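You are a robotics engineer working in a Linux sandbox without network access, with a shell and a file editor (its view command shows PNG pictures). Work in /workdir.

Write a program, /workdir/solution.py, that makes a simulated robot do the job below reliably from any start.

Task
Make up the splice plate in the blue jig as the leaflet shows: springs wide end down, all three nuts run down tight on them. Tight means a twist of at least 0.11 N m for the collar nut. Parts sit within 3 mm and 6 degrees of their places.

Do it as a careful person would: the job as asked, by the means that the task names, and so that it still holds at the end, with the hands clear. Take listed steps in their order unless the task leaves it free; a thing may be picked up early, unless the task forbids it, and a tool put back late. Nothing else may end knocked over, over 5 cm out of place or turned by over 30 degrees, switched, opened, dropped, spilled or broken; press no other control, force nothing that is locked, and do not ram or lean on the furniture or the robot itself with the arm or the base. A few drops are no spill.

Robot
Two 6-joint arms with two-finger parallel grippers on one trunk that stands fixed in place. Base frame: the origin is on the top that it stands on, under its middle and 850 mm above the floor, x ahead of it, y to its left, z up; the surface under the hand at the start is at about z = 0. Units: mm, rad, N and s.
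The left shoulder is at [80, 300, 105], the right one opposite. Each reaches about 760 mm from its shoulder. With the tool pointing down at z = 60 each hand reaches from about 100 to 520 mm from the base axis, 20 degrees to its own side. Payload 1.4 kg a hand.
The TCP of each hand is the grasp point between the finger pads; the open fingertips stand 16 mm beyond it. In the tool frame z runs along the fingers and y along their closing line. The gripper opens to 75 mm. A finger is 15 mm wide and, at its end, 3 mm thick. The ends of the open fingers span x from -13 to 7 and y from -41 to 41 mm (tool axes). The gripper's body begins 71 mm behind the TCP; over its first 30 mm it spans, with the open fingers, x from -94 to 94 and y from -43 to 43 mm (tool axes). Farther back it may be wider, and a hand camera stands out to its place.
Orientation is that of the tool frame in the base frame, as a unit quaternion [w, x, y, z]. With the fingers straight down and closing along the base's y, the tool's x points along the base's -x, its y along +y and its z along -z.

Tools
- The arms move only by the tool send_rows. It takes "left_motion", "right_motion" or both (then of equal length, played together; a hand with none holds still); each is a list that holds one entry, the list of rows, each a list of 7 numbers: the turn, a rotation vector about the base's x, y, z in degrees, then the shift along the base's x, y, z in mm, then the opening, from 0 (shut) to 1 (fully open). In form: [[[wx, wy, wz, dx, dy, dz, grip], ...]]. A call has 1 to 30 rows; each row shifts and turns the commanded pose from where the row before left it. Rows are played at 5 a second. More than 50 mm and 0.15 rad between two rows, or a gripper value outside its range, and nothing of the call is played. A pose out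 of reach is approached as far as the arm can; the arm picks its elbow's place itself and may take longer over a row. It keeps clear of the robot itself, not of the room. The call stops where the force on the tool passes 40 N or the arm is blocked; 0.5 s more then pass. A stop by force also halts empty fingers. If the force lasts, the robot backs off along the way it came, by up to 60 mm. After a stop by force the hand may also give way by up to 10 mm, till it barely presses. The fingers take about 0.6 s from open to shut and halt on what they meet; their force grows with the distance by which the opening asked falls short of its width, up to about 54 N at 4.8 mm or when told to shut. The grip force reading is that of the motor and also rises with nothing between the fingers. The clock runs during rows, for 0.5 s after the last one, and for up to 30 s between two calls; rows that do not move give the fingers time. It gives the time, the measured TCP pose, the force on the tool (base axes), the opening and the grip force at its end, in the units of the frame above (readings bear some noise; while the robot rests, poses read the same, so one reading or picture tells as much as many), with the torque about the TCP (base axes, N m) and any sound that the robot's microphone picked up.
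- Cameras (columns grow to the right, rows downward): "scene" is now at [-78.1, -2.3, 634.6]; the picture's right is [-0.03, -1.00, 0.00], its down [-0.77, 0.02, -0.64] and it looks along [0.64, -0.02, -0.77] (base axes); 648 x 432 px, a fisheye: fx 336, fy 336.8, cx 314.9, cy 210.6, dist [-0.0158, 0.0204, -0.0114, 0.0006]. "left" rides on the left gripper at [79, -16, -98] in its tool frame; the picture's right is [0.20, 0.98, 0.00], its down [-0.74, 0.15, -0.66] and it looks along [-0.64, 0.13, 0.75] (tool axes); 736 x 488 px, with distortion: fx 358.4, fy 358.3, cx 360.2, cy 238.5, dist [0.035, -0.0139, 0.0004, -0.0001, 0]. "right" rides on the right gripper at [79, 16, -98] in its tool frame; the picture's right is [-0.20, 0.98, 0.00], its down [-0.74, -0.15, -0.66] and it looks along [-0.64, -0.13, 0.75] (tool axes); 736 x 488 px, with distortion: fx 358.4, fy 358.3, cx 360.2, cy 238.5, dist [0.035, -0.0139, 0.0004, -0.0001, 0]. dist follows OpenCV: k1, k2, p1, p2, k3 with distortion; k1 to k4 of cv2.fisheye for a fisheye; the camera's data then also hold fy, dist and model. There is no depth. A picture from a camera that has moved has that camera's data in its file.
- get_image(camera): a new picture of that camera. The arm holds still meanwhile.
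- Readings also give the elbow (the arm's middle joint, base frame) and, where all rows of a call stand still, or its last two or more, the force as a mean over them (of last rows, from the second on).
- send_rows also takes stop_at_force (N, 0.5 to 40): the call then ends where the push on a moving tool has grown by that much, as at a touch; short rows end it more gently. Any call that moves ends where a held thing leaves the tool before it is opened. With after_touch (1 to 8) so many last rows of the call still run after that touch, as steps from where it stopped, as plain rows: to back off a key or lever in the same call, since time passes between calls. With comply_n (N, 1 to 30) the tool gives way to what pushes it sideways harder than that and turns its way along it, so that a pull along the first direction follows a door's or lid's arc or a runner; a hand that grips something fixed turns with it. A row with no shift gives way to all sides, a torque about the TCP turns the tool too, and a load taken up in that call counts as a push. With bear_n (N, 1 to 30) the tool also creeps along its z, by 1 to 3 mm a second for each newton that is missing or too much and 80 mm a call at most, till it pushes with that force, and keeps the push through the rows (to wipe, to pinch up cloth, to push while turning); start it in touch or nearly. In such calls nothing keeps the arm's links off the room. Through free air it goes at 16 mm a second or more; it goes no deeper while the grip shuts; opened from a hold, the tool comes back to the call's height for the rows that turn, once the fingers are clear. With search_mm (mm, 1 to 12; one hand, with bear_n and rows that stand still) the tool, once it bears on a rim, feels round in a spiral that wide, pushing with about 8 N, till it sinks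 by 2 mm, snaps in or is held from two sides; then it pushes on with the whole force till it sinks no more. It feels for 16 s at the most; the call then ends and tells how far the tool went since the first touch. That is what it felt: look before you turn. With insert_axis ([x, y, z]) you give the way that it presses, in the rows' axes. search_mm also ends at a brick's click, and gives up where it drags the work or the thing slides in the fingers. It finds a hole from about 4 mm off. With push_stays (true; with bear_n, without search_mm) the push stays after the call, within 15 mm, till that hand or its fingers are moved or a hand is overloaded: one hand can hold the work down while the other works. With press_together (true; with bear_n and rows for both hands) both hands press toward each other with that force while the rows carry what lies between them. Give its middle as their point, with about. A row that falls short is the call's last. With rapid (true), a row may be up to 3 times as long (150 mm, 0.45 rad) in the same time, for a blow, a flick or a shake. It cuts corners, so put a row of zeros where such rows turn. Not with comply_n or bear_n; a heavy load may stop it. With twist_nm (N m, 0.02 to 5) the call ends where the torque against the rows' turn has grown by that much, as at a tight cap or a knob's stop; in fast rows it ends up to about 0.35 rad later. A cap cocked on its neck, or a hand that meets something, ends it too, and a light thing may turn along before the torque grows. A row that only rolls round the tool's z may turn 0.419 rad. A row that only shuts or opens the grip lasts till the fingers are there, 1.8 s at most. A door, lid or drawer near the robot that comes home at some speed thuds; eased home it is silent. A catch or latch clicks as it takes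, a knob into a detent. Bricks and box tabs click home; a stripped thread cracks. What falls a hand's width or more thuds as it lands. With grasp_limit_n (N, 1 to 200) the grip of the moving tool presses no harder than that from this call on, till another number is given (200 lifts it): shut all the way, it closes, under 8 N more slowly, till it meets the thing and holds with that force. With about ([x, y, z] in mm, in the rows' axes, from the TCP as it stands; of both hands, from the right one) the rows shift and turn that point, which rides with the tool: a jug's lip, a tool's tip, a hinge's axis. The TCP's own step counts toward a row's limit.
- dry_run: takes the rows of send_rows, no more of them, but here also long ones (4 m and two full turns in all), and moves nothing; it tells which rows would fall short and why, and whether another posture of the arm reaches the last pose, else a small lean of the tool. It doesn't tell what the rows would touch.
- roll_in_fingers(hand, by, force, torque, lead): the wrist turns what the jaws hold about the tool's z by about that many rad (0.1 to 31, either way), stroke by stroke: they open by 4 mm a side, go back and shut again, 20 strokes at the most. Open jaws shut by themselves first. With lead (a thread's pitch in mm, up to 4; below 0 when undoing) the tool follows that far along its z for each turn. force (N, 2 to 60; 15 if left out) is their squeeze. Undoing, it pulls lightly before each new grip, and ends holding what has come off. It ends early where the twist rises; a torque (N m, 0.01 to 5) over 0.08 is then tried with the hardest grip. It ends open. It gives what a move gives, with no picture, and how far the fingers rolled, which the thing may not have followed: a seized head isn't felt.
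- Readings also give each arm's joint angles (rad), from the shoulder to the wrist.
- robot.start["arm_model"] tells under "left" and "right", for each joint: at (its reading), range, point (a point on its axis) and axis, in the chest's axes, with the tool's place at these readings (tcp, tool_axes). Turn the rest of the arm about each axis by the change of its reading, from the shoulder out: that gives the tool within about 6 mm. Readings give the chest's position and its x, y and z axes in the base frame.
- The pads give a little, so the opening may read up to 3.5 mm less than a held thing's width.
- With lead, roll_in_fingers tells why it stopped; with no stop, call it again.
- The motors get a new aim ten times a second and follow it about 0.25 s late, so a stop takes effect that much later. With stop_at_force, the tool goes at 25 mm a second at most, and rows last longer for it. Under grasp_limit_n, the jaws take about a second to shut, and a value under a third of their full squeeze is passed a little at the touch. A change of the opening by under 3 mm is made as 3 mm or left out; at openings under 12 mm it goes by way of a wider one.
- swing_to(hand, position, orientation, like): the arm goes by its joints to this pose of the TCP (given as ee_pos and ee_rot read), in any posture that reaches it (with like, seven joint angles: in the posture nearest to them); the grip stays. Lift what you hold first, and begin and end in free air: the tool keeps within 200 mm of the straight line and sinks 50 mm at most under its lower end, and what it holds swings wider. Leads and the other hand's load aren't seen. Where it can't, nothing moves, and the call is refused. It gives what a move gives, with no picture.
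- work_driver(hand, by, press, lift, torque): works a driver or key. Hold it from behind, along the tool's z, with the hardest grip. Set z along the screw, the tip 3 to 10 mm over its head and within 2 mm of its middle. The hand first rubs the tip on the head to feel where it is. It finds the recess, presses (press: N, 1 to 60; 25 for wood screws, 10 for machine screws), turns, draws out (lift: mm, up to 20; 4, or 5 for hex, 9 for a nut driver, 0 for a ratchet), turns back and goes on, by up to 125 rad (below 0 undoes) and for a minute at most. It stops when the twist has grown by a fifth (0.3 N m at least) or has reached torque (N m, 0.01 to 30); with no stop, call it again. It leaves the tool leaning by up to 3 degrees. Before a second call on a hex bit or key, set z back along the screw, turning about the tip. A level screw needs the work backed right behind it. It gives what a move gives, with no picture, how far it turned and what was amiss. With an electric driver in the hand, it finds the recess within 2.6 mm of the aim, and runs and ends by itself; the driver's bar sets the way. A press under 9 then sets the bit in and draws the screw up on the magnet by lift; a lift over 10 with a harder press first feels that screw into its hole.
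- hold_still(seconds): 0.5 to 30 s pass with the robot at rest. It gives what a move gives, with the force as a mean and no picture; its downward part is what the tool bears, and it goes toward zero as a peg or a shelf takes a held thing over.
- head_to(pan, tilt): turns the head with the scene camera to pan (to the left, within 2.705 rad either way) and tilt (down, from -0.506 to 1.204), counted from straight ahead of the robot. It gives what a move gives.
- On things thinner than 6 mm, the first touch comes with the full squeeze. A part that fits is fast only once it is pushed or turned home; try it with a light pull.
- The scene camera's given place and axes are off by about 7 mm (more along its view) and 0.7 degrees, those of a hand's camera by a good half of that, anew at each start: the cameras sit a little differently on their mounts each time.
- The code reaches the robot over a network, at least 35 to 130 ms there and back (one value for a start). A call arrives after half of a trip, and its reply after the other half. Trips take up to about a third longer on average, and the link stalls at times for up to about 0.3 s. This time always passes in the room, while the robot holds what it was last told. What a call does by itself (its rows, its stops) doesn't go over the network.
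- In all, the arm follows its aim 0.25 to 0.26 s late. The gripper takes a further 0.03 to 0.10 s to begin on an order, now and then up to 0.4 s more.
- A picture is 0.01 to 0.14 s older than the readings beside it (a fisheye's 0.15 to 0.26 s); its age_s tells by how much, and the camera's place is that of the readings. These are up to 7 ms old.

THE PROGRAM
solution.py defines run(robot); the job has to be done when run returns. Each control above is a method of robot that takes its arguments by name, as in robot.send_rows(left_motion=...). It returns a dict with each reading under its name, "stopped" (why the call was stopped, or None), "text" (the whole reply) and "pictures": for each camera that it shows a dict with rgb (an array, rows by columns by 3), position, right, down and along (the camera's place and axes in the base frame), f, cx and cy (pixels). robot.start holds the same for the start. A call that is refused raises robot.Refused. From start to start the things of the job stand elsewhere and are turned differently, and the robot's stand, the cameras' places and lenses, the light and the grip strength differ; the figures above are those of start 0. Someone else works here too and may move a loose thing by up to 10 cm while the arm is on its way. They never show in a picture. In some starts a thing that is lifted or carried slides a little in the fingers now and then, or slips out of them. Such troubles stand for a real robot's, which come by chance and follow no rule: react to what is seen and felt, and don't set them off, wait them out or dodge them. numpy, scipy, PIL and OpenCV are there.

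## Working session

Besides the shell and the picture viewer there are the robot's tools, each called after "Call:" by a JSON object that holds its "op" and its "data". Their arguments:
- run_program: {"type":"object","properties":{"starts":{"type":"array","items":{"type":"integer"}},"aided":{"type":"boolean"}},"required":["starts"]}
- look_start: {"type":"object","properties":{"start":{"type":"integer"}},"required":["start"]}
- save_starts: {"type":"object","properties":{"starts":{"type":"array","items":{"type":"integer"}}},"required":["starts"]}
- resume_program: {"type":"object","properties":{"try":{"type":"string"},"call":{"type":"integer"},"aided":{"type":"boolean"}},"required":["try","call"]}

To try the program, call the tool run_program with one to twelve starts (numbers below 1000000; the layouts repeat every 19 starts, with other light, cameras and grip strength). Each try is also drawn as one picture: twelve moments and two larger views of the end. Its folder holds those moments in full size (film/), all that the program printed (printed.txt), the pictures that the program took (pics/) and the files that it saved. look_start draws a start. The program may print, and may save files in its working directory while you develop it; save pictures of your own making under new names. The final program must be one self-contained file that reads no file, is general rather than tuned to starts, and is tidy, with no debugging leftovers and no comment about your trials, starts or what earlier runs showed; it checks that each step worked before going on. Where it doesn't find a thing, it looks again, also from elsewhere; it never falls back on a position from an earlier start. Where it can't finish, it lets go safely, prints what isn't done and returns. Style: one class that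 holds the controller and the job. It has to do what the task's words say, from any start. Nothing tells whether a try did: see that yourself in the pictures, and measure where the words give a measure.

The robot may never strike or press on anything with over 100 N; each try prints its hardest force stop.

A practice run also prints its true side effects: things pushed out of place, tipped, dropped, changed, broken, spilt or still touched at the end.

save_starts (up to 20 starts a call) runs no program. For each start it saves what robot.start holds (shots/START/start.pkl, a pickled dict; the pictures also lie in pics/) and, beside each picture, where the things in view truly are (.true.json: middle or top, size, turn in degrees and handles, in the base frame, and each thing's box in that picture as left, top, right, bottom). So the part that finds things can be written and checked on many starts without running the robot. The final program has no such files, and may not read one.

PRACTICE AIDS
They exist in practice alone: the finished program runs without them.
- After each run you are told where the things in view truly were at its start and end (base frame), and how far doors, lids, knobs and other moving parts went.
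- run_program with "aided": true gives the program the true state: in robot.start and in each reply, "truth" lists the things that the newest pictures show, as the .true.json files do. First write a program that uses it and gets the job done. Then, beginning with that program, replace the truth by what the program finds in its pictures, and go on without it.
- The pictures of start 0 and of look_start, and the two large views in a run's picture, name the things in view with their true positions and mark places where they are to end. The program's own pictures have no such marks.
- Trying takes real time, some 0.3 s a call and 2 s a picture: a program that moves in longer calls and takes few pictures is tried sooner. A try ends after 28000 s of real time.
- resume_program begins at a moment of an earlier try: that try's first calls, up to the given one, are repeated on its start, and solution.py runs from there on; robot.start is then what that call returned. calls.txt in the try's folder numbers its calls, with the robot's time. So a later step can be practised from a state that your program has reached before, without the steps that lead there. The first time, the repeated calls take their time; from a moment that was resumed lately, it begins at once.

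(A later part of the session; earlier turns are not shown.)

Call:
{"op": "run_program", "data": {"starts": [138,133,143,145,146,147,148,149,150,151,153,157], "aided": true}}

```text
start 138: the program ran to its end; ended at 1444 s after 987 calls; force stops 0; side effects: none; picture: runs/020_start138/film.png
truly, at the start (base frame, mm): splice plate middle [280.0, 793.0, 27.0], turned -90.0 degrees; bare bolt middle [441.0, 827.0, 38.0], turned -27.0 degrees; dished washer middle [280.0, 245.0, 23.0], turned -90.0 degrees; cone spring middle [344.0, 233.0, 23.0], turned -175.0 degrees; bare bolt middle [224.0, 701.0, 38.0], turned 150.0 degrees; dished washer middle [280.0, 180.0, 23.0], turned -90.0 degrees; cone spring middle [350.0, 180.0, 23.0], turned -90.0 degrees; bare bolt middle [223.0, 837.0, 38.0], turned -112.0 degrees; dished washer middle [280.0, 115.0, 23.0], turned -90.0 degrees; cone spring middle [360.0, 86.0, 23.0], turned -31.0 degrees; collar nut middle [235.0, 296.0, 19.0], turned -148.0 degrees; collar nut middle [420.0, 180.0, 19.0], turned -90.0 degrees; collar nut middle [216.0, 62.0, 7.0], turned 142.0 degrees; sprung washer middle [438.0, -365.0, 111.0], slid to 11.0 (shut 0.0, open 18.0); flange nut middle [338.0, -365.0, 126.0], turned to 0.0 degrees (shut 0.0, open 1438.0); sprung washer middle [338.0, -365.0, 111.0], slid to 11.0 (shut 0.0, open 18.0)
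truly, at the end (base frame, mm): splice plate middle [280.0, 499.0, 40.0], turned -90.0 degrees; dished washer middle [281.0, 599.0, 44.0], turned 0.0 degrees; cone spring middle [281.0, 600.0, 57.0], turned -120.0 degrees; bare bolt middle [280.0, 400.0, 52.0], turned 88.0 degrees; dished washer middle [281.0, 498.0, 44.0], turned -45.0 degrees; cone spring middle [281.0, 500.0, 57.0], turned 56.0 degrees; bare bolt middle [280.0, 600.0, 52.0], turned 88.0 degrees; dished washer middle [280.0, 399.0, 44.0], turned -90.0 degrees; cone spring middle [281.0, 399.0, 57.0], turned 45.0 degrees; collar nut middle [280.0, 600.0, 74.0], turned -141.0 degrees; collar nut middle [280.0, 500.0, 74.0], turned -83.0 degrees; collar nut middle [280.0, 400.0, 74.0], turned -146.0 degrees; flange nut middle [338.0, -365.0, 126.0], turned to 0.0 degrees (shut 0.0, open 1438.0); sprung washer middle [338.0, -365.0, 111.0], slid to 11.0 (shut 0.0, open 18.0); hammer bolt middle [338.0, -365.0, 112.0], turned -90.0 degrees; bolt jig middle [280.0, 500.0, 24.0], turned -90.0 degrees
truly, parts that move: sprung washer slides from 0 (shut) to 18 (open) mm: 11 at the start, 11 to 11 on the way, 11 at the end; flange nut turns from 0 (shut) to 1438 (open) degrees: 0 at the start, 0 to 0 on the way, 0 at the end; flange nut turns from 0 (shut) to 1438 (open) degrees: 0 at the start, 0 to 0 on the way, 0 at the end; flange nut turns from 0 (shut) to 1438 (open) degrees: 0 at the start, 0 to 0 on the way, 0 at the end
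The splice plate is made up and its three nuts are tight.

start 133: the program ran to its end; ended at 1493 s after 978 calls; force stops 0; side effects: none; picture: runs/020_start133/film.png
truly, at the start (base frame, mm): splice plate middle [280.0, 393.0, 27.0], turned -90.0 degrees; bare bolt middle [224.0, 330.0, 38.0], turned 135.0 degrees; dished washer middle [280.0, -155.0, 23.0], turned -90.0 degrees; cone spring middle [344.0, -168.0, 23.0], turned -151.0 degrees; dished washer middle [280.0, -220.0, 23.0], turned -90.0 degrees; cone spring middle [369.0, -224.0, 23.0], turned 128.0 degrees; bare bolt middle [210.0, 212.0, 38.0], turned 118.0 degrees; dished washer middle [280.0, -285.0, 23.0], turned -90.0 degrees; cone spring middle [350.0, -285.0, 23.0], turned -90.0 degrees; collar nut middle [315.0, -95.0, 19.0], turned 154.0 degrees; collar nut middle [420.0, -220.0, 19.0], turned -90.0 degrees; collar nut middle [232.0, -313.0, 19.0], turned 175.0 degrees; bolt jig middle [280.0, 100.0, 24.0], turned -90.0 degrees; green kit board middle [375.0, 100.0, 12.0], turned -90.0 degrees; leaflet middle [473.0, 100.0, 145.0], turned -90.0 degrees; short bracket middle [470.0, -580.0, 6.0], turned -20.0 degrees
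truly, at the end (base frame, mm): splice plate middle [281.0, 100.0, 40.0], turned 90.0 degrees; bare bolt middle [280.0, 99.0, 52.0], turned 88.0 degrees; dished washer middle [280.0, 199.0, 44.0], turned 60.0 degrees; cone spring middle [279.0, 199.0, 57.0], turned -101.0 degrees; dished washer middle [279.0, 101.0, 44.0], turned 90.0 degrees; cone spring middle [279.0, 100.0, 57.0], turned 126.0 degrees; bare bolt middle [280.0, -1.0, 52.0], turned 88.0 degrees; dished washer middle [282.0, 0.0, 44.0], turned -30.0 degrees; cone spring middle [281.0, 0.0, 57.0], turned 29.0 degrees; collar nut middle [280.0, 200.0, 74.0], turned 157.0 degrees; collar nut middle [280.0, 99.0, 74.0], turned -24.0 degrees; collar nut middle [280.0, -1.0, 74.0], turned -83.0 degrees; ring spanner middle [246.0, -553.0, 4.0], turned -78.0 degrees; marker pen middle [330.0, -540.0, 9.0], turned -65.0 degrees; sprung washer middle [291.0, 668.0, 15.0], slid to -0.0 (shut 0.0, open 18.0); hammer bolt middle [294.0, 676.0, 23.0], turned 161.0 degrees
truly, parts that move: sprung washer slides from 0 (shut) to 18 (open) mm: -0 at the start, -0 to -0 on the way, -0 at the end; flange nut turns from 0 (shut) to 3703 (open) degrees: 0 at the start, 0 to 0 on the way, 0 at the end
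The splice plate is made up and its three nuts are tight.

start 143: the program ran to its end; ended at 1611 s after 1036 calls; force stops 0; side effects: none; picture: runs/020_start143/film.png
truly, at the start (base frame, mm): splice plate middle [280.0, 393.0, 27.0], turned -90.0 degrees; bare bolt middle [340.0, 404.0, 38.0], turned 55.0 degrees; dished washer middle [280.0, -155.0, 23.0], turned -90.0 degrees; cone spring middle [479.0, -153.0, 23.0], turned -169.0 degrees; bare bolt middle [474.0, 405.0, 38.0], turned -57.0 degrees; dished washer middle [280.0, -220.0, 23.0], turned -90.0 degrees; cone spring middle [362.0, -235.0, 23.0], turned -15.0 degrees; bare bolt middle [212.0, 417.0, 38.0], turned 173.0 degrees; dished washer middle [280.0, -285.0, 23.0], turned -90.0 degrees; cone spring middle [334.0, -301.0, 23.0], turned 73.0 degrees; collar nut middle [499.0, -207.0, 19.0], turned 162.0 degrees; collar nut middle [332.0, -118.0, 19.0], turned -47.0 degrees; collar nut middle [418.0, -338.0, 7.0], turned -109.0 degrees; bolt jig middle [280.0, 100.0, 24.0], turned -90.0 degrees; green kit board middle [375.0, 100.0, 12.0], turned -90.0 degrees; leaflet middle [473.0, 100.0, 145.0], turned -90.0 degrees
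truly, at the end (base frame, mm): splice plate middle [280.0, 99.0, 40.0], turned 90.0 degrees; bare bolt middle [280.0, -1.0, 52.0], turned 88.0 degrees; dished washer middle [280.0, 199.0, 44.0], turned 65.0 degrees; bare bolt middle [280.0, 100.0, 52.0], turned -92.0 degrees; dished washer middle [280.0, 99.0, 44.0], turned 74.0 degrees; cone spring middle [279.0, 99.0, 57.0], turned 79.0 degrees; dished washer middle [279.0, -1.0, 44.0], turned -61.0 degrees; cone spring middle [280.0, 1.0, 57.0], turned 121.0 degrees; collar nut middle [280.0, 100.0, 74.0], turned -163.0 degrees; collar nut middle [280.0, 200.0, 74.0], turned -87.0 degrees; collar nut middle [280.0, -1.0, 74.0], turned -144.0 degrees; ring spanner middle [246.0, -553.0, 4.0], turned -78.0 degrees; marker pen middle [330.0, -540.0, 9.0], turned -65.0 degrees; short bracket middle [470.0, -580.0, 6.0], turned -20.0 degrees; bolt jig middle [280.0, 100.0, 24.0], turned -90.0 degrees; rail offcut middle [338.0, -765.0, 50.0], turned -180.0 degrees
truly, parts that move: flange nut turns from 0 (shut) to 3703 (open) degrees: -0 at the start, -0 to -0 on the way, 0 at the end; sprung washer slides from 0 (shut) to 18 (open) mm: -0 at the start, -0 to 8 on the way, -0 at the end; flange nut turns from 0 (shut) to 2051 (open) degrees: 0 at the start, 0 to 0 on the way, 0 at the end
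The splice plate is made up and its three nuts are tight.

start 145: the program ran to its end; ended at 1708 s after 1081 calls; force stops 0; side effects: none; picture: runs/020_start145/film.png
truly, at the start (base frame, mm): splice plate middle [230.0, 393.0, 27.0], turned -90.0 degrees; bare bolt middle [362.0, 465.0, 38.0], turned -90.0 degrees; dished washer middle [230.0, -155.0, 23.0], turned -90.0 degrees; cone spring middle [285.0, -178.0, 23.0], turned -77.0 degrees; bare bolt middle [402.0, 367.0, 38.0], turned -138.0 degrees; dished washer middle [230.0, -220.0, 23.0], turned -90.0 degrees; cone spring middle [447.0, -228.0, 23.0], turned 41.0 degrees; bare bolt middle [290.0, 472.0, 38.0], turned 84.0 degrees; dished washer middle [230.0, -285.0, 23.0], turned -90.0 degrees; cone spring middle [301.0, -314.0, 23.0], turned 141.0 degrees; collar nut middle [370.0, -155.0, 19.0], turned -90.0 degrees; collar nut middle [435.0, -307.0, 19.0], turned -33.0 degrees; collar nut middle [353.0, -300.0, 19.0], turned 155.0 degrees; leaflet middle [424.0, 100.0, 145.0], turned -90.0 degrees; green kit board middle [325.0, 100.0, 12.0], turned -90.0 degrees; bolt jig middle [230.0, 100.0, 24.0], turned -90.0 degrees
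truly, at the end (base frame, mm): splice plate middle [230.0, 100.0, 40.0], turned 90.0 degrees; bare bolt middle [230.0, 99.0, 52.0], turned -91.0 degrees; dished washer middle [229.0, 200.0, 44.0], turned 60.0 degrees; cone spring middle [231.0, 199.0, 57.0], turned -68.0 degrees; bare bolt middle [230.0, -1.0, 52.0], turned 88.0 degrees; dished washer middle [231.0, 101.0, 44.0], turned 30.0 degrees; cone spring middle [230.0, 100.0, 57.0], turned 111.0 degrees; bare bolt middle [230.0, 199.0, 52.0], turned 88.0 degrees; dished washer middle [230.0, 0.0, 44.0], turned -45.0 degrees; cone spring middle [229.0, -1.0, 57.0], turned -166.0 degrees; collar nut middle [230.0, 199.0, 74.0], turned 34.0 degrees; collar nut middle [230.0, -1.0, 74.0], turned -29.0 degrees; collar nut middle [230.0, 99.0, 74.0], turned -86.0 degrees; ring spanner middle [196.0, -553.0, 4.0], turned -78.0 degrees; marker pen middle [280.0, -540.0, 9.0], turned -65.0 degrees; short bracket middle [420.0, -580.0, 6.0], turned -20.0 degrees
truly, parts that move: flange nut turns from 0 (shut) to 3703 (open) degrees: -0 at the start, -0 to -0 on the way, 0 at the end; sprung washer slides from 0 (shut) to 18 (open) mm: -0 at the start, -0 to 8 on the way, -0 at the end; flange nut turns from 0 (shut) to 3703 (open) degrees: -0 at the start, -0 to -0 on the way, -0 at the end; flange nut turns from 0 (shut) to 3703 (open) degrees: -0 at the start, -0 to -0 on the way, -0 at the end; flange nut turns from 0 (shut) to 3703 (open) degrees: 0 at the start, 0 to 0 on the way, 0 at the end
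The splice plate is made up and its three nuts are tight.

start 146: the program ran to its end; ended at 1991 s after 1332 calls; force stops 0; side effects: none; picture: runs/020_start146/film.png
truly, at the start (base frame, mm): splice plate middle [230.0, 293.0, 27.0], turned -90.0 degrees; bare bolt middle [392.0, 466.0, 6.0], turned 5.0 degrees; dished washer middle [230.0, -255.0, 23.0], turned -90.0 degrees; cone spring middle [300.0, -255.0, 23.0], turned -90.0 degrees; dished washer middle [230.0, -320.0, 23.0], turned -90.0 degrees; cone spring middle [300.0, -320.0, 23.0], turned -90.0 degrees; bare bolt middle [442.0, 279.0, 38.0], turned -12.0 degrees; cone spring middle [300.0, -385.0, 23.0], turned -90.0 degrees; collar nut middle [347.0, -243.0, 19.0], turned -172.0 degrees; collar nut middle [407.0, -320.0, 19.0], turned -113.0 degrees; collar nut middle [384.0, -411.0, 19.0], turned -147.0 degrees; sprung washer middle [597.0, 252.0, 111.0], slid to 8.0 (shut 0.0, open 18.0); hammer bolt middle [597.0, 252.0, 115.0], turned -89.0 degrees; slotted rail middle [595.0, 392.0, 50.0], turned -89.0 degrees; slotted rail middle [600.0, -191.0, 50.0], turned -90.0 degrees; flange nut middle [599.0, 152.0, 129.0], turned to 0.0 degrees (shut 0.0, open 2051.0)
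truly, at the end (base frame, mm): splice plate middle [230.0, 0.0, 40.0], turned 90.0 degrees; bare bolt middle [230.0, 0.0, 52.0], turned 88.0 degrees; cone spring middle [229.0, 99.0, 57.0], turned -55.0 degrees; dished washer middle [231.0, 2.0, 44.0], turned -63.0 degrees; cone spring middle [231.0, 0.0, 57.0], turned -6.0 degrees; bare bolt middle [230.0, -100.0, 52.0], turned -92.0 degrees; dished washer middle [230.0, -98.0, 44.0], turned -50.0 degrees; cone spring middle [230.0, -99.0, 57.0], turned -12.0 degrees; collar nut middle [230.0, 100.0, 74.0], turned 87.0 degrees; collar nut middle [230.0, 0.0, 74.0], turned -85.0 degrees; collar nut middle [230.0, -100.0, 74.0], turned 94.0 degrees; hammer bolt middle [213.0, 647.0, 15.0], turned 27.0 degrees; marker pen middle [280.0, -640.0, 9.0], turned -65.0 degrees; ring spanner middle [196.0, -653.0, 4.0], turned -78.0 degrees; short bracket middle [420.0, -680.0, 6.0], turned -20.0 degrees; slotted rail middle [595.0, 392.0, 50.0], turned -89.0 degrees
truly, parts that move: sprung washer slides from 0 (shut) to 18 (open) mm: 8 at the start, -0 to 8 on the way, -0 at the end; flange nut turns from 0 (shut) to 2051 (open) degrees: 0 at the start, 0 to 0 on the way, 0 at the end; flange nut turns from 0 (shut) to 3703 (open) degrees: 0 at the start, 0 to 0 on the way, -0 at the end; flange nut turns from 0 (shut) to 3703 (open) degrees: 0 at the start, 0 to 0 on the way, 0 at the end; flange nut turns from 0 (shut) to 3703 (open) degrees: 0 at the start, 0 to 0 on the way, 0 at the end; flange nut turns from 0 (shut) to 3703 (open) degrees: -0 at the start, -0 to -0 on the way, -0 at the end; flange nut turns from 0 (shut) to 3703 (open) degrees: -0 at the start, -0 to -0 on the way, -0 at the end
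The splice plate is made up and its three nuts are tight.

start 147: the program ran to its end; ended at 1538 s after 1005 calls; force stops 0; side effects: none; picture: runs/020_start147/film.png
truly, at the start (base frame, mm): splice plate middle [230.0, 493.0, 27.0], turned -90.0 degrees; bare bolt middle [449.0, 489.0, 38.0], turned -40.0 degrees; dished washer middle [230.0, -55.0, 23.0], turned -90.0 degrees; cone spring middle [300.0, -55.0, 23.0], turned -90.0 degrees; bare bolt middle [146.0, 482.0, 38.0], turned 18.0 degrees; dished washer middle [230.0, -120.0, 23.0], turned -90.0 degrees; cone spring middle [300.0, -120.0, 23.0], turned -90.0 degrees; bare bolt middle [158.0, 318.0, 38.0], turned -27.0 degrees; dished washer middle [230.0, -185.0, 23.0], turned -90.0 degrees; cone spring middle [300.0, -185.0, 23.0], turned -90.0 degrees; collar nut middle [200.0, 26.0, 19.0], turned 115.0 degrees; collar nut middle [370.0, -120.0, 19.0], turned -90.0 degrees; collar nut middle [449.0, -224.0, 19.0], turned -19.0 degrees; leaflet middle [423.0, 200.0, 145.0], turned -90.0 degrees; green kit board middle [325.0, 200.0, 12.0], turned -90.0 degrees; bolt jig middle [230.0, 200.0, 24.0], turned -90.0 degrees
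truly, at the end (base frame, mm): splice plate middle [229.0, 198.0, 40.0], turned 90.0 degrees; bare bolt middle [230.0, 299.0, 52.0], turned -92.0 degrees; dished washer middle [231.0, 299.0, 44.0], turned -47.0 degrees; cone spring middle [230.0, 300.0, 57.0], turned 0.0 degrees; bare bolt middle [230.0, 199.0, 52.0], turned -92.0 degrees; dished washer middle [229.0, 199.0, 44.0], turned -136.0 degrees; cone spring middle [228.0, 199.0, 57.0], turned 180.0 degrees; bare bolt middle [230.0, 99.0, 52.0], turned -91.0 degrees; dished washer middle [230.0, 100.0, 44.0], turned -105.0 degrees; cone spring middle [229.0, 99.0, 57.0], turned -118.0 degrees; collar nut middle [230.0, 299.0, 74.0], turned -145.0 degrees; collar nut middle [230.0, 199.0, 74.0], turned -24.0 degrees; collar nut middle [230.0, 99.0, 74.0], turned -24.0 degrees; ring spanner middle [196.0, -453.0, 4.0], turned -78.0 degrees; marker pen middle [280.0, -440.0, 9.0], turned -65.0 degrees; bolt jig middle [230.0, 200.0, 24.0], turned -90.0 degrees
truly, parts that move: flange nut turns from 0 (shut) to 1438 (open) degrees: 0 at the start, 0 to 0 on the way, 0 at the end; sprung washer slides from 0 (shut) to 18 (open) mm: -0 at the start, -0 to -0 on the way, -0 at the end; flange nut turns from 0 (shut) to 3703 (open) degrees: 0 at the start, 0 to 0 on the way, 0 at the end; flange nut turns from 0 (shut) to 2051 (open) degrees: 0 at the start, 0 to 0 on the way, 0 at the end
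The splice plate is made up and its three nuts are tight.

start 148: the program ran to its end; ended at 2474 s after 1374 calls; force stops 0; side effects: none; picture: runs/020_start148/film.png
truly, at the start (base frame, mm): splice plate middle [230.0, 343.0, 27.0], turned -90.0 degrees; bare bolt middle [166.0, 218.0, 38.0], turned 67.0 degrees; dished washer middle [230.0, -205.0, 23.0], turned -90.0 degrees; cone spring middle [300.0, -205.0, 23.0], turned -90.0 degrees; dished washer middle [230.0, -270.0, 23.0], turned -90.0 degrees; cone spring middle [291.0, -297.0, 23.0], turned -117.0 degrees; bare bolt middle [441.0, 324.0, 38.0], turned -5.0 degrees; dished washer middle [230.0, -335.0, 23.0], turned -90.0 degrees; cone spring middle [439.0, -334.0, 23.0], turned 84.0 degrees; collar nut middle [179.0, -116.0, 19.0], turned 59.0 degrees; collar nut middle [391.0, -319.0, 19.0], turned -122.0 degrees; slotted rail middle [600.0, -141.0, 50.0], turned -90.0 degrees; leaflet middle [423.0, 50.0, 145.0], turned -90.0 degrees; green kit board middle [325.0, 50.0, 12.0], turned -90.0 degrees; bolt jig middle [230.0, 50.0, 24.0], turned -90.0 degrees; slotted rail middle [595.0, 442.0, 50.0], turned -89.0 degrees
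truly, at the end (base frame, mm): splice plate middle [229.0, 51.0, 40.0], turned 90.0 degrees; bare bolt middle [229.0, -50.0, 52.0], turned -90.0 degrees; dished washer middle [230.0, 150.0, 44.0], turned -135.0 degrees; dished washer middle [229.0, 48.0, 44.0], turned -44.0 degrees; cone spring middle [228.0, 49.0, 57.0], turned -20.0 degrees; dished washer middle [229.0, -51.0, 44.0], turned -60.0 degrees; cone spring middle [229.0, -49.0, 57.0], turned 53.0 degrees; collar nut middle [230.0, 149.0, 74.0], turned 97.0 degrees; collar nut middle [230.0, 50.0, 74.0], turned -144.0 degrees; ring spanner middle [196.0, -603.0, 4.0], turned -78.0 degrees; marker pen middle [280.0, -590.0, 9.0], turned -65.0 degrees; sprung washer middle [186.0, 668.0, 15.0], slid to -0.0 (shut 0.0, open 18.0); hammer bolt middle [213.0, 697.0, 15.0], turned 27.0 degrees; short bracket middle [420.0, -630.0, 6.0], turned -20.0 degrees; bolt jig middle [230.0, 50.0, 24.0], turned -90.0 degrees; deep socket middle [361.0, 789.0, 195.0], turned to -0.0 degrees (shut 0.0, open 360.0)
truly, parts that move: flange nut turns from 0 (shut) to 3703 (open) degrees: -0 at the start, -0 to -0 on the way, -0 at the end; flange nut turns from 0 (shut) to 3703 (open) degrees: -0 at the start, -0 to -0 on the way, -0 at the end; sprung washer slides from 0 (shut) to 18 (open) mm: -0 at the start, -0 to 8 on the way, -0 at the end; flange nut turns from 0 (shut) to 3703 (open) degrees: 0 at the start, 0 to 0 on the way, -0 at the end; flange nut turns from 0 (shut) to 3703 (open) degrees: 0 at the start, 0 to 0 on the way, 0 at the end; flange nut turns from 0 (shut) to 3703 (open) degrees: 0 at the start, 0 to 0 on the way, 0 at the end; flange nut turns from 0 (shut) to 2051 (open) degrees: 0 at the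 start, 0 to 0 on the way, 0 at the end; flange nut turns from 0 (shut) to 2051 (open) degrees: 0 at the start, 0 to 0 on the way, 0 at the end
Stopped, as the fingers met something on their way to the nut.
Not fitted: 1 x nut

start 149: the program ran to its end; ended at 1620 s after 1103 calls; force stops 0; side effects: none; picture: runs/020_start149/film.png
truly, at the start (base frame, mm): splice plate middle [280.0, 443.0, 27.0], turned -90.0 degrees; bare bolt middle [445.0, 401.0, 38.0], turned -2.0 degrees; dished washer middle [280.0, -105.0, 23.0], turned -90.0 degrees; cone spring middle [373.0, -99.0, 23.0], turned 87.0 degrees; bare bolt middle [222.0, 448.0, 38.0], turned -94.0 degrees; dished washer middle [280.0, -170.0, 23.0], turned -90.0 degrees; cone spring middle [350.0, -170.0, 23.0], turned -90.0 degrees; bare bolt middle [450.0, 499.0, 38.0], turned -50.0 degrees; dished washer middle [280.0, -235.0, 23.0], turned -90.0 degrees; cone spring middle [380.0, -289.0, 17.0], turned 177.0 degrees; collar nut middle [347.0, 114.0, 19.0], turned 155.0 degrees; collar nut middle [340.0, -222.0, 19.0], turned -20.0 degrees; collar nut middle [493.0, -284.0, 13.0], turned -150.0 degrees; bolt jig middle [280.0, 150.0, 24.0], turned -90.0 degrees; green kit board middle [375.0, 150.0, 12.0], turned -90.0 degrees; leaflet middle [473.0, 150.0, 145.0], turned -90.0 degrees
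truly, at the end (base frame, mm): splice plate middle [280.0, 151.0, 40.0], turned 90.0 degrees; bare bolt middle [280.0, 49.0, 52.0], turned -92.0 degrees; dished washer middle [278.0, 249.0, 44.0], turned -114.0 degrees; cone spring middle [280.0, 249.0, 57.0], turned -170.0 degrees; bare bolt middle [280.0, 149.0, 52.0], turned -92.0 degrees; dished washer middle [281.0, 148.0, 44.0], turned -60.0 degrees; cone spring middle [282.0, 50.0, 57.0], turned 78.0 degrees; dished washer middle [282.0, 50.0, 44.0], turned -44.0 degrees; cone spring middle [281.0, 151.0, 57.0], turned -51.0 degrees; collar nut middle [280.0, 249.0, 74.0], turned -140.0 degrees; collar nut middle [280.0, 149.0, 74.0], turned 33.0 degrees; collar nut middle [280.0, 49.0, 74.0], turned 35.0 degrees; ring spanner middle [246.0, -503.0, 4.0], turned -78.0 degrees; marker pen middle [330.0, -490.0, 9.0], turned -65.0 degrees; bolt jig middle [280.0, 150.0, 24.0], turned -90.0 degrees; short bracket middle [470.0, -530.0, 6.0], turned -20.0 degrees
truly, parts that move: sprung washer slides from 0 (shut) to 18 (open) mm: -0 at the start, -0 to 8 on the way, 8 at the end; flange nut turns from 0 (shut) to 3703 (open) degrees: 0 at the start, 0 to 0 on the way, 0 at the end
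The splice plate is made up and its three nuts are tight.

start 150: the program ran to its end; ended at 1622 s after 1023 calls; force stops 0; side effects: none; picture: runs/020_start150/film.png
truly, at the start (base frame, mm): splice plate middle [280.0, 393.0, 27.0], turned -90.0 degrees; bare bolt middle [181.0, 334.0, 38.0], turned 102.0 degrees; dished washer middle [280.0, -155.0, 23.0], turned -90.0 degrees; cone spring middle [214.0, -96.0, 23.0], turned 134.0 degrees; dished washer middle [280.0, -220.0, 23.0], turned -90.0 degrees; cone spring middle [349.0, -238.0, 23.0], turned -86.0 degrees; bare bolt middle [453.0, 512.0, 38.0], turned 128.0 degrees; dished washer middle [280.0, -285.0, 23.0], turned -90.0 degrees; cone spring middle [350.0, -285.0, 23.0], turned -90.0 degrees; collar nut middle [342.0, -93.0, 19.0], turned -166.0 degrees; collar nut middle [452.0, -218.0, 19.0], turned 23.0 degrees; collar nut middle [394.0, -314.0, 19.0], turned -101.0 degrees; bolt jig middle [280.0, 100.0, 24.0], turned -90.0 degrees; green kit board middle [375.0, 100.0, 12.0], turned -90.0 degrees; leaflet middle [473.0, 100.0, 145.0], turned -90.0 degrees; marker pen middle [330.0, -540.0, 9.0], turned -65.0 degrees
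truly, at the end (base frame, mm): splice plate middle [280.0, 99.0, 40.0], turned 90.0 degrees; bare bolt middle [280.0, 0.0, 52.0], turned 88.0 degrees; dished washer middle [279.0, 200.0, 44.0], turned -91.0 degrees; dished washer middle [280.0, 99.0, 44.0], turned 74.0 degrees; dished washer middle [281.0, 0.0, 44.0], turned -45.0 degrees; cone spring middle [280.0, 2.0, 57.0], turned -139.0 degrees; collar nut middle [280.0, 200.0, 74.0], turned 141.0 degrees; collar nut middle [280.0, 100.0, 74.0], turned 87.0 degrees; collar nut middle [280.0, 0.0, 74.0], turned -26.0 degrees; ring spanner middle [246.0, -553.0, 4.0], turned -78.0 degrees; marker pen middle [330.0, -540.0, 9.0], turned -65.0 degrees; short bracket middle [470.0, -580.0, 6.0], turned -20.0 degrees; bolt jig middle [280.0, 100.0, 24.0], turned -90.0 degrees; flange nut middle [338.0, -765.0, 126.0], turned to 0.0 degrees (shut 0.0, open 1438.0); sprung washer middle [338.0, -765.0, 111.0], slid to 11.0 (shut 0.0, open 18.0); hammer bolt middle [338.0, -765.0, 112.0], turned -90.0 degrees
truly, parts that move: flange nut turns from 0 (shut) to 3703 (open) degrees: -0 at the start, -0 to -0 on the way, -0 at the end; sprung washer slides from 0 (shut) to 18 (open) mm: -0 at the start, -0 to 11 on the way, 11 at the end; flange nut turns from 0 (shut) to 3703 (open) degrees: -0 at the start, -0 to -0 on the way, -0 at the end; flange nut turns from 0 (shut) to 3703 (open) degrees: 0 at the start, 0 to 0 on the way, 0 at the end; flange nut turns from 0 (shut) to 3703 (open) degrees: -0 at the start, -0 to -0 on the way, -0 at the end; flange nut turns from 0 (shut) to 3703 (open) degrees: 0 at the start, 0 to 0 on the way, 0 at the end; flange nut turns from 0 (shut) to 2051 (open) degrees: 0 at the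 start, 0 to 0 on the way, 0 at the end; flange nut turns from 0 (shut) to 1438 (open) degrees: 0 at the start, 0 to 0 on the way, 0 at the end
The splice plate is made up and its three nuts are tight.

start 151: the program ran to its end; ended at 1481 s after 1027 calls; force stops 0; side effects: none; picture: runs/020_start151/film.png
truly, at the start (base frame, mm): splice plate middle [280.0, 493.0, 27.0], turned -90.0 degrees; bare bolt middle [424.0, 435.0, 38.0], turned 177.0 degrees; dished washer middle [280.0, -55.0, 23.0], turned -90.0 degrees; cone spring middle [363.0, -52.0, 23.0], turned -149.0 degrees; dished washer middle [280.0, -120.0, 23.0], turned -90.0 degrees; cone spring middle [353.0, -111.0, 23.0], turned 28.0 degrees; bare bolt middle [346.0, 159.0, 38.0], turned 46.0 degrees; dished washer middle [280.0, -185.0, 23.0], turned -90.0 degrees; cone spring middle [354.0, -238.0, 17.0], turned 97.0 degrees; collar nut middle [314.0, 27.0, 19.0], turned 127.0 degrees; collar nut middle [407.0, -131.0, 19.0], turned -73.0 degrees; collar nut middle [499.0, -260.0, 7.0], turned 86.0 degrees; bolt jig middle [280.0, 200.0, 24.0], turned -90.0 degrees; green kit board middle [375.0, 200.0, 12.0], turned -90.0 degrees; leaflet middle [473.0, 200.0, 145.0], turned -90.0 degrees; marker pen middle [330.0, -440.0, 9.0], turned -65.0 degrees
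truly, at the end (base frame, mm): splice plate middle [280.0, 201.0, 40.0], turned 90.0 degrees; dished washer middle [279.0, 299.0, 44.0], turned -60.0 degrees; cone spring middle [281.0, 299.0, 57.0], turned -55.0 degrees; bare bolt middle [280.0, 199.0, 52.0], turned -92.0 degrees; dished washer middle [280.0, 199.0, 44.0], turned 45.0 degrees; cone spring middle [280.0, 199.0, 57.0], turned 61.0 degrees; bare bolt middle [280.0, 99.0, 52.0], turned 88.0 degrees; dished washer middle [280.0, 99.0, 44.0], turned -116.0 degrees; cone spring middle [279.0, 101.0, 57.0], turned -125.0 degrees; collar nut middle [280.0, 299.0, 74.0], turned 150.0 degrees; collar nut middle [280.0, 199.0, 74.0], turned 37.0 degrees; collar nut middle [280.0, 99.0, 74.0], turned 154.0 degrees; ring spanner middle [246.0, -453.0, 4.0], turned -78.0 degrees; marker pen middle [330.0, -440.0, 9.0], turned -65.0 degrees; bolt jig middle [280.0, 200.0, 24.0], turned -90.0 degrees; short bracket middle [470.0, -480.0, 6.0], turned -20.0 degrees
truly, parts that move: flange nut turns from 0 (shut) to 1438 (open) degrees: 0 at the start, 0 to 0 on the way, 0 at the end; flange nut turns from 0 (shut) to 3703 (open) degrees: 0 at the start, 0 to 0 on the way, 0 at the end; flange nut turns from 0 (shut) to 2051 (open) degrees: 0 at the start, 0 to 0 on the way, 0 at the end
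The splice plate is made up and its three nuts are tight.

start 153: the program ran to its end; ended at 1702 s after 1188 calls; force stops 0; side effects: none; picture: runs/020_start153/film.png
truly, at the start (base frame, mm): splice plate middle [280.0, 393.0, 27.0], turned -90.0 degrees; bare bolt middle [468.0, 552.0, 6.0], turned -67.0 degrees; dished washer middle [280.0, -155.0, 23.0], turned -90.0 degrees; cone spring middle [181.0, -119.0, 23.0], turned -15.0 degrees; bare bolt middle [457.0, 360.0, 38.0], turned 21.0 degrees; dished washer middle [280.0, -220.0, 23.0], turned -90.0 degrees; cone spring middle [471.0, -175.0, 23.0], turned -115.0 degrees; bare bolt middle [351.0, 60.0, 38.0], turned -85.0 degrees; dished washer middle [280.0, -285.0, 23.0], turned -90.0 degrees; cone spring middle [395.0, -339.0, 17.0], turned 67.0 degrees; collar nut middle [303.0, -100.0, 19.0], turned 51.0 degrees; collar nut middle [490.0, -252.0, 19.0], turned 103.0 degrees; collar nut middle [473.0, -341.0, 7.0], turned 61.0 degrees; bolt jig middle [280.0, 100.0, 24.0], turned -90.0 degrees; green kit board middle [375.0, 100.0, 12.0], turned -90.0 degrees; leaflet middle [473.0, 100.0, 145.0], turned -90.0 degrees
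truly, at the end (base frame, mm): splice plate middle [280.0, 100.0, 40.0], turned 90.0 degrees; dished washer middle [277.0, 200.0, 44.0], turned 65.0 degrees; bare bolt middle [280.0, 100.0, 52.0], turned 88.0 degrees; dished washer middle [279.0, 101.0, 44.0], turned -135.0 degrees; cone spring middle [279.0, 101.0, 57.0], turned -110.0 degrees; bare bolt middle [280.0, 0.0, 52.0], turned -92.0 degrees; dished washer middle [281.0, 0.0, 44.0], turned -60.0 degrees; cone spring middle [280.0, 0.0, 57.0], turned 50.0 degrees; collar nut middle [280.0, 200.0, 74.0], turned -87.0 degrees; collar nut middle [280.0, 100.0, 74.0], turned 152.0 degrees; collar nut middle [280.0, 0.0, 74.0], turned 36.0 degrees; ring spanner middle [246.0, -553.0, 4.0], turned -78.0 degrees; marker pen middle [330.0, -540.0, 9.0], turned -65.0 degrees; short bracket middle [470.0, -580.0, 6.0], turned -20.0 degrees; bolt jig middle [280.0, 100.0, 24.0], turned -90.0 degrees; flange nut middle [338.0, -765.0, 126.0], turned to 0.0 degrees (shut 0.0, open 1438.0)
truly, parts that move: sprung washer slides from 0 (shut) to 18 (open) mm: -0 at the start, -0 to 8 on the way, -0 at the end; flange nut turns from 0 (shut) to 3703 (open) degrees: 0 at the start, 0 to 0 on the way, 0 at the end; flange nut turns from 0 (shut) to 2051 (open) degrees: 0 at the start, 0 to 0 on the way, 0 at the end; flange nut turns from 0 (shut) to 1438 (open) degrees: 0 at the start, 0 to 0 on the way, 0 at the end
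The splice plate is made up and its three nuts are tight.

start 157: the program ran to its end; ended at 1367 s after 948 calls; force stops 0; side effects: none; picture: runs/020_start157/film.png
truly, at the start (base frame, mm): splice plate middle [280.0, 793.0, 27.0], turned -90.0 degrees; bare bolt middle [441.0, 827.0, 38.0], turned -27.0 degrees; dished washer middle [280.0, 245.0, 23.0], turned -90.0 degrees; cone spring middle [344.0, 233.0, 23.0], turned -175.0 degrees; bare bolt middle [224.0, 701.0, 38.0], turned 150.0 degrees; dished washer middle [280.0, 180.0, 23.0], turned -90.0 degrees; cone spring middle [350.0, 180.0, 23.0], turned -90.0 degrees; bare bolt middle [223.0, 837.0, 38.0], turned -112.0 degrees; dished washer middle [280.0, 115.0, 23.0], turned -90.0 degrees; cone spring middle [360.0, 86.0, 23.0], turned -31.0 degrees; collar nut middle [235.0, 296.0, 19.0], turned -148.0 degrees; collar nut middle [420.0, 180.0, 19.0], turned -90.0 degrees; collar nut middle [216.0, 62.0, 7.0], turned 142.0 degrees; sprung washer middle [438.0, -365.0, 111.0], slid to 11.0 (shut 0.0, open 18.0); flange nut middle [338.0, -365.0, 126.0], turned to 0.0 degrees (shut 0.0, open 1438.0); sprung washer middle [338.0, -365.0, 111.0], slid to 11.0 (shut 0.0, open 18.0)
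truly, at the end (base frame, mm): splice plate middle [280.0, 501.0, 40.0], turned -90.0 degrees; bare bolt middle [280.0, 500.0, 52.0], turned -92.0 degrees; dished washer middle [280.0, 600.0, 44.0], turned -31.0 degrees; cone spring middle [281.0, 601.0, 57.0], turned -10.0 degrees; bare bolt middle [280.0, 400.0, 52.0], turned 88.0 degrees; dished washer middle [281.0, 501.0, 44.0], turned -15.0 degrees; cone spring middle [280.0, 501.0, 57.0], turned -48.0 degrees; bare bolt middle [280.0, 600.0, 52.0], turned 88.0 degrees; dished washer middle [279.0, 400.0, 44.0], turned -49.0 degrees; cone spring middle [279.0, 400.0, 57.0], turned 26.0 degrees; collar nut middle [280.0, 600.0, 74.0], turned -143.0 degrees; collar nut middle [280.0, 500.0, 74.0], turned -145.0 degrees; collar nut middle [280.0, 400.0, 74.0], turned -143.0 degrees; flange nut middle [338.0, -365.0, 126.0], turned to 0.0 degrees (shut 0.0, open 1438.0); sprung washer middle [338.0, -365.0, 111.0], slid to 11.0 (shut 0.0, open 18.0); hammer bolt middle [338.0, -365.0, 112.0], turned -90.0 degrees
truly, parts that move: sprung washer slides from 0 (shut) to 18 (open) mm: 11 at the start, 11 to 11 on the way, 11 at the end; flange nut turns from 0 (shut) to 1438 (open) degrees: 0 at the start, 0 to 0 on the way, 0 at the end; flange nut turns from 0 (shut) to 1438 (open) degrees: 0 at the start, 0 to 0 on the way, 0 at the end; flange nut turns from 0 (shut) to 1438 (open) degrees: 0 at the start, 0 to 0 on the way, 0 at the end
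The splice plate is made up and its three nuts are tight.
```

```bash
cd /workdir; for r in runs/020_start*; do echo "== $r $(grep -c PINCH $r/dev.txt) pinches"; grep -h "TROUBLE\|UNFIT\|FORGET\|STOP\|SOUND\|REFUSED" $r/dev.txt | cut -c1-170 | head -8; done; cat dev/lg.sh
```

```text
== runs/020_start133 1 pinches
 424 t617  FORGET 0.81 spring [  89.4 -324.2   22.9] lean 0.0 yaw 175 | true [ 111. -277.   23.] tilt 0 yaw 125.0
 424 t617 TROUBLE RuntimeError('the spring is no longer where it was seen') ['attempt', 'bring', 'approach', 'locate', 'locate']
   STOP 681 send_rows stopped in row 7 (left hand): the torque grew by the amount asked; the commanded pose is now the measured one
   STOP 691 send_rows stopped in row 11 (left hand): the torque grew by the amount asked; the commanded pose is now the measured one
   STOP 824 send_rows stopped in row 10 (left hand): the torque grew by the amount asked; the commanded pose is now the measured one
   STOP 833 send_rows stopped in row 6 (left hand): the torque grew by the amount asked; the commanded pose is now the measured one
   STOP 965 send_rows stopped in row 16 (left hand): the torque grew by the amount asked; the commanded pose is now the measured one
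   STOP 973 send_rows stopped in row 11 (left hand): the torque grew by the amount asked; the commanded pose is now the measured one
== runs/020_start138 3 pinches
   STOP 722 send_rows stopped in row 8 (left hand): the torque grew by the amount asked; the commanded pose is now the measured one
   STOP 732 send_rows stopped in row 14 (left hand): the torque grew by the amount asked; the commanded pose is now the measured one
   STOP 823 send_rows stopped in row 4 (left hand): the torque grew by the amount asked; the commanded pose is now the measured one
   STOP 829 send_rows stopped in row 11 (left hand): the torque grew by the amount asked; the commanded pose is now the measured one
 847 t1221 TROUBLE RuntimeError('the fingers met something on their way to the nut') ['attempt', 'bring', 'take', 'take', 'close_on']
 859 t1240 TROUBLE RuntimeError('the fingers met something on their way to the nut') ['attempt', 'bring', 'take', 'take', 'close_on']
   STOP 973 send_rows stopped in row 7 (left hand): the torque grew by the amount asked; the commanded pose is now the measured one
   STOP 982 send_rows stopped in row 12 (left hand): the torque grew by the amount asked; the commanded pose is now the measured one
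== runs/020_start143 0 pinches
   STOP 446 send_rows stopped in row 25 (right hand): the held thing left the tool; the commanded pose is now the measured one
 446 t649 TROUBLE RuntimeError('the spring slipped out of the fingers') ['attempt', 'bring', 'enter', 'travel', 'route', 'sweep', 'play']
   STOP 722 send_rows stopped in row 12 (left hand): the torque grew by the amount asked; the commanded pose is now the measured one
   STOP 731 send_rows stopped in row 12 (left hand): the torque grew by the amount asked; the commanded pose is now the measured one
   STOP 755 send_rows stopped in row 22 (right hand): the held thing left the tool; the commanded pose is now the measured one
 755 t1146 TROUBLE RuntimeError('the nut slipped out of the fingers') ['attempt', 'bring', 'lay_down', 'travel', 'route', 'sweep', 'play']
   STOP 883 send_rows stopped in row 16 (left hand): the torque grew by the amount asked; the commanded pose is now the measured one
   STOP 891 send_rows stopped in row 11 (left hand): the torque grew by the amount asked; the commanded pose is now the measured one
== runs/020_start145 1 pinches
   STOP 788 send_rows stopped in row 7 (left hand): the torque grew by the amount asked; the commanded pose is now the measured one
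   STOP 798 send_rows stopped in row 11 (left hand): the torque grew by the amount asked; the commanded pose is now the measured one
   STOP 936 send_rows stopped in row 10 (left hand): the torque grew by the amount asked; the commanded pose is now the measured one
   STOP 944 send_rows stopped in row 5 (left hand): the torque grew by the amount asked; the commanded pose is now the measured one
   STOP 1068 send_rows stopped in row 14 (left hand): the torque grew by the amount asked; the commanded pose is now the measured one
   STOP 1076 send_rows stopped in row 12 (left hand): the torque grew by the amount asked; the commanded pose is now the measured one
== runs/020_start146 2 pinches
   REFUSED 136 send_rows row 1 steps farther than a row can; nothing moved
   REFUSED 138 send_rows row 1 steps farther than a row can; nothing moved
   REFUSED 140 send_rows row 1 steps farther than a row can; nothing moved
   STOP 317 send_rows stopped in row 13 (left hand): the held thing left the tool; the commanded pose is now the measured one
 317 t427 TROUBLE RuntimeError('the bolt slipped out of the fingers') ['attempt', 'bring', 'enter', 'travel', 'route', 'sweep', 'play']
   STOP 1067 send_rows stopped in row 7 (left hand): the torque grew by the amount asked; the commanded pose is now the measured one
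   STOP 1077 send_rows stopped in row 7 (left hand): the torque grew by the amount asked; the commanded pose is now the measured one
   STOP 1176 send_rows stopped in row 13 (right hand): the torque grew by the amount asked; the commanded pose is now the measured one
== runs/020_start147 0 pinches
   STOP 289 send_rows stopped in row 5 (left hand): the held thing left the tool; the commanded pose is now the measured one
 289 t468 TROUBLE RuntimeError('the washer slipped out of the fingers') ['attempt', 'bring', 'enter', 'travel', 'route', 'sweep', 'play']
 446 t669  FORGET 0.46 spring [ 167.7 -198.4   28.8] lean 30.1 yaw 146 | true [  70. -255.   23.] tilt 0 yaw -90.0
 446 t669 TROUBLE RuntimeError('the spring is no longer where it was seen') ['attempt', 'bring', 'approach', 'locate', 'locate']
   STOP 516 send_rows stopped in row 5 (left hand): the held thing left the tool; the commanded pose is now the measured one
 516 t768 TROUBLE RuntimeError('the spring slipped out of the fingers') ['attempt', 'bring', 'lift', 'glide', 'play']
   STOP 717 send_rows stopped in row 5 (left hand): the torque grew by the amount asked; the commanded pose is now the measured one
   STOP 726 send_rows stopped in row 3 (left hand): the torque grew by the amount asked; the commanded pose is now the measured one
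== runs/020_start148 1 pinches
   STOP 697 send_rows stopped in row 6 (left hand): the torque grew by the amount asked; the commanded pose is now the measured one
   STOP 705 send_rows stopped in row 7 (left hand): the torque grew by the amount asked; the commanded pose is now the measured one
   STOP 838 send_rows stopped in row 9 (left hand): the torque grew by the amount asked; the commanded pose is now the measured one
   STOP 847 send_rows stopped in row 11 (left hand): the torque grew by the amount asked; the commanded pose is now the measured one
 864 t1462 TROUBLE RuntimeError('the fingers met something on their way to the nut') ['attempt', 'bring', 'take', 'take', 'close_on']
 876 t1477 TROUBLE RuntimeError('the fingers met something on their way to the nut') ['attempt', 'bring', 'take', 'take', 'close_on']
   REFUSED 887 send_rows row 1 steps farther than a row can; nothing moved
 887 t1497 TROUBLE Refused('row 1 steps farther than a row can; nothing moved') ['attempt', 'bring', 'take', 'take', 'close_on', 'advance', 'advance', 'play', 'call', 'ca
== runs/020_start149 2 pinches
   STOP 464 send_rows stopped in row 10 (right hand): the held thing left the tool; the commanded pose is now the measured one
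 464 t633 TROUBLE RuntimeError('the spring slipped out of the fingers') ['attempt', 'bring', 'enter', 'travel', 'route', 'sweep', 'play']
 470 t657  FORGET 0.60 spring [  36.7 -323.3   28.7] lean 31.5 yaw -149 | true [  37. -323.   28.] tilt 126 yaw 160.0
 470 t657 TROUBLE RuntimeError('the spring is no longer where it was seen') ['attempt', 'bring', 'approach', 'locate', 'locate']
   STOP 612 send_rows stopped in row 1 (right hand): the held thing left the tool; the commanded pose is now the measured one
 612 t850 TROUBLE RuntimeError('the spring slipped out of the fingers') ['attempt', 'bring', 'lay_down', 'advance', 'advance', 'play']
   STOP 804 send_rows stopped in row 3 (left hand): the torque grew by the amount asked; the commanded pose is now the measured one
   STOP 814 send_rows stopped in row 13 (left hand): the torque grew by the amount asked; the commanded pose is now the measured one
== runs/020_start150 0 pinches
   STOP 533 send_rows stopped in row 30 (right hand): the held thing left the tool; the commanded pose is now the measured one
 533 t851 TROUBLE RuntimeError('the spring slipped out of the fingers') ['attempt', 'bring', 'enter', 'travel', 'route', 'sweep', 'play']
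   STOP 762 send_rows stopped in row 8 (left hand): the torque grew by the amount asked; the commanded pose is now the measured one
   STOP 772 send_rows stopped in row 12 (left hand): the torque grew by the amount asked; the commanded pose is now the measured one
   STOP 902 send_rows stopped in row 9 (left hand): the torque grew by the amount asked; the commanded pose is now the measured one
   STOP 912 send_rows stopped in row 9 (left hand): the torque grew by the amount asked; the commanded pose is now the measured one
   STOP 1008 send_rows stopped in row 10 (right hand): the torque grew by the amount asked; the commanded pose is now the measured one
   STOP 1017 send_rows stopped in row 12 (right hand): the torque grew by the amount asked; the commanded pose is now the measured one
== runs/020_start151 0 pinches
   STOP 662 send_rows stopped in row 6 (left hand): the torque grew by the amount asked; the commanded pose is now the measured one
   STOP 670 send_rows stopped in row 4 (left hand): the torque grew by the amount asked; the commanded pose is now the measured one
   STOP 798 send_rows stopped in row 7 (left hand): the torque grew by the amount asked; the commanded pose is now the measured one
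   STOP 805 send_rows stopped in row 11 (left hand): the torque grew by the amount asked; the commanded pose is now the measured one
 825 t1181 TROUBLE RuntimeError('the fingers met something on their way to the nut') ['attempt', 'bring', 'take', 'take', 'close_on']
   STOP 1015 send_rows stopped in row 11 (left hand): the torque grew by the amount asked; the commanded pose is now the measured one
   STOP 1022 send_rows stopped in row 6 (left hand): the torque grew by the amount asked; the commanded pose is now the measured one
== runs/020_start153 1 pinches
  88 t177 TROUBLE RuntimeError('the fingers met something on their way to the bolt') ['attempt', 'bring', 'take', 'take', 'close_on']
   STOP 217 send_rows stopped in row 21 (left hand): the held thing left the tool; the commanded pose is now the measured one
 217 t329 TROUBLE RuntimeError('the bolt slipped out of the fingers') ['attempt', 'bring', 'lay_down', 'travel', 'route', 'sweep', 'play']
   STOP 604 send_rows stopped in row 9 (right hand): the held thing left the tool; the commanded pose is now the measured one
 604 t795 TROUBLE RuntimeError('the spring slipped out of the fingers') ['attempt', 'bring', 'enter', 'travel', 'route', 'sweep', 'play']
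   STOP 618 send_rows stopped in row 13 (right hand): the held thing left the tool; the commanded pose is now the measured one
 618 t819 TROUBLE RuntimeError('the spring slipped out of the fingers') ['attempt', 'bring', 'enter', 'travel', 'route', 'sweep', 'play']
   STOP 784 send_rows stopped in row 14 (right hand): the held thing left the tool; the commanded pose is now the measured one
== runs/020_start157 2 pinches
   STOP 696 send_rows stopped in row 15 (left hand): the torque grew by the amount asked; the commanded pose is now the measured one
   STOP 704 send_rows stopped in row 11 (left hand): the torque grew by the amount asked; the commanded pose is now the measured one
   STOP 799 send_rows stopped in row 8 (left hand): the torque grew by the amount asked; the commanded pose is now the measured one
   STOP 809 send_rows stopped in row 11 (left hand): the torque grew by the amount asked; the commanded pose is now the measured one
   STOP 934 send_rows stopped in row 7 (left hand): the torque grew by the amount asked; the commanded pose is now the measured one
   STOP 943 send_rows stopped in row 9 (left hand): the torque grew by the amount asked; the commanded pose is now the measured one
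#!/bin/bash
# lg.sh run from to : compact log between call numbers
awk -v a=$2 -v b=$3 '$1+0>=a && $1+0<=b || (/SHORT|STOP|SOUND|REFUSED/ && $2+0>=a && $2+0<=b)' /workdir/runs/$1/dev.txt | sed -e 's/ jump .*//; s/ F \[.*//; s/  */ /g; s/\[ /[/g; s/\.\([] ]\)/\1/g; s/RuntimeError//; s/yaw \(-*[0-9]*\)\.0/yaw \1/; s/'"'"'//g' | cut -c1-170
```

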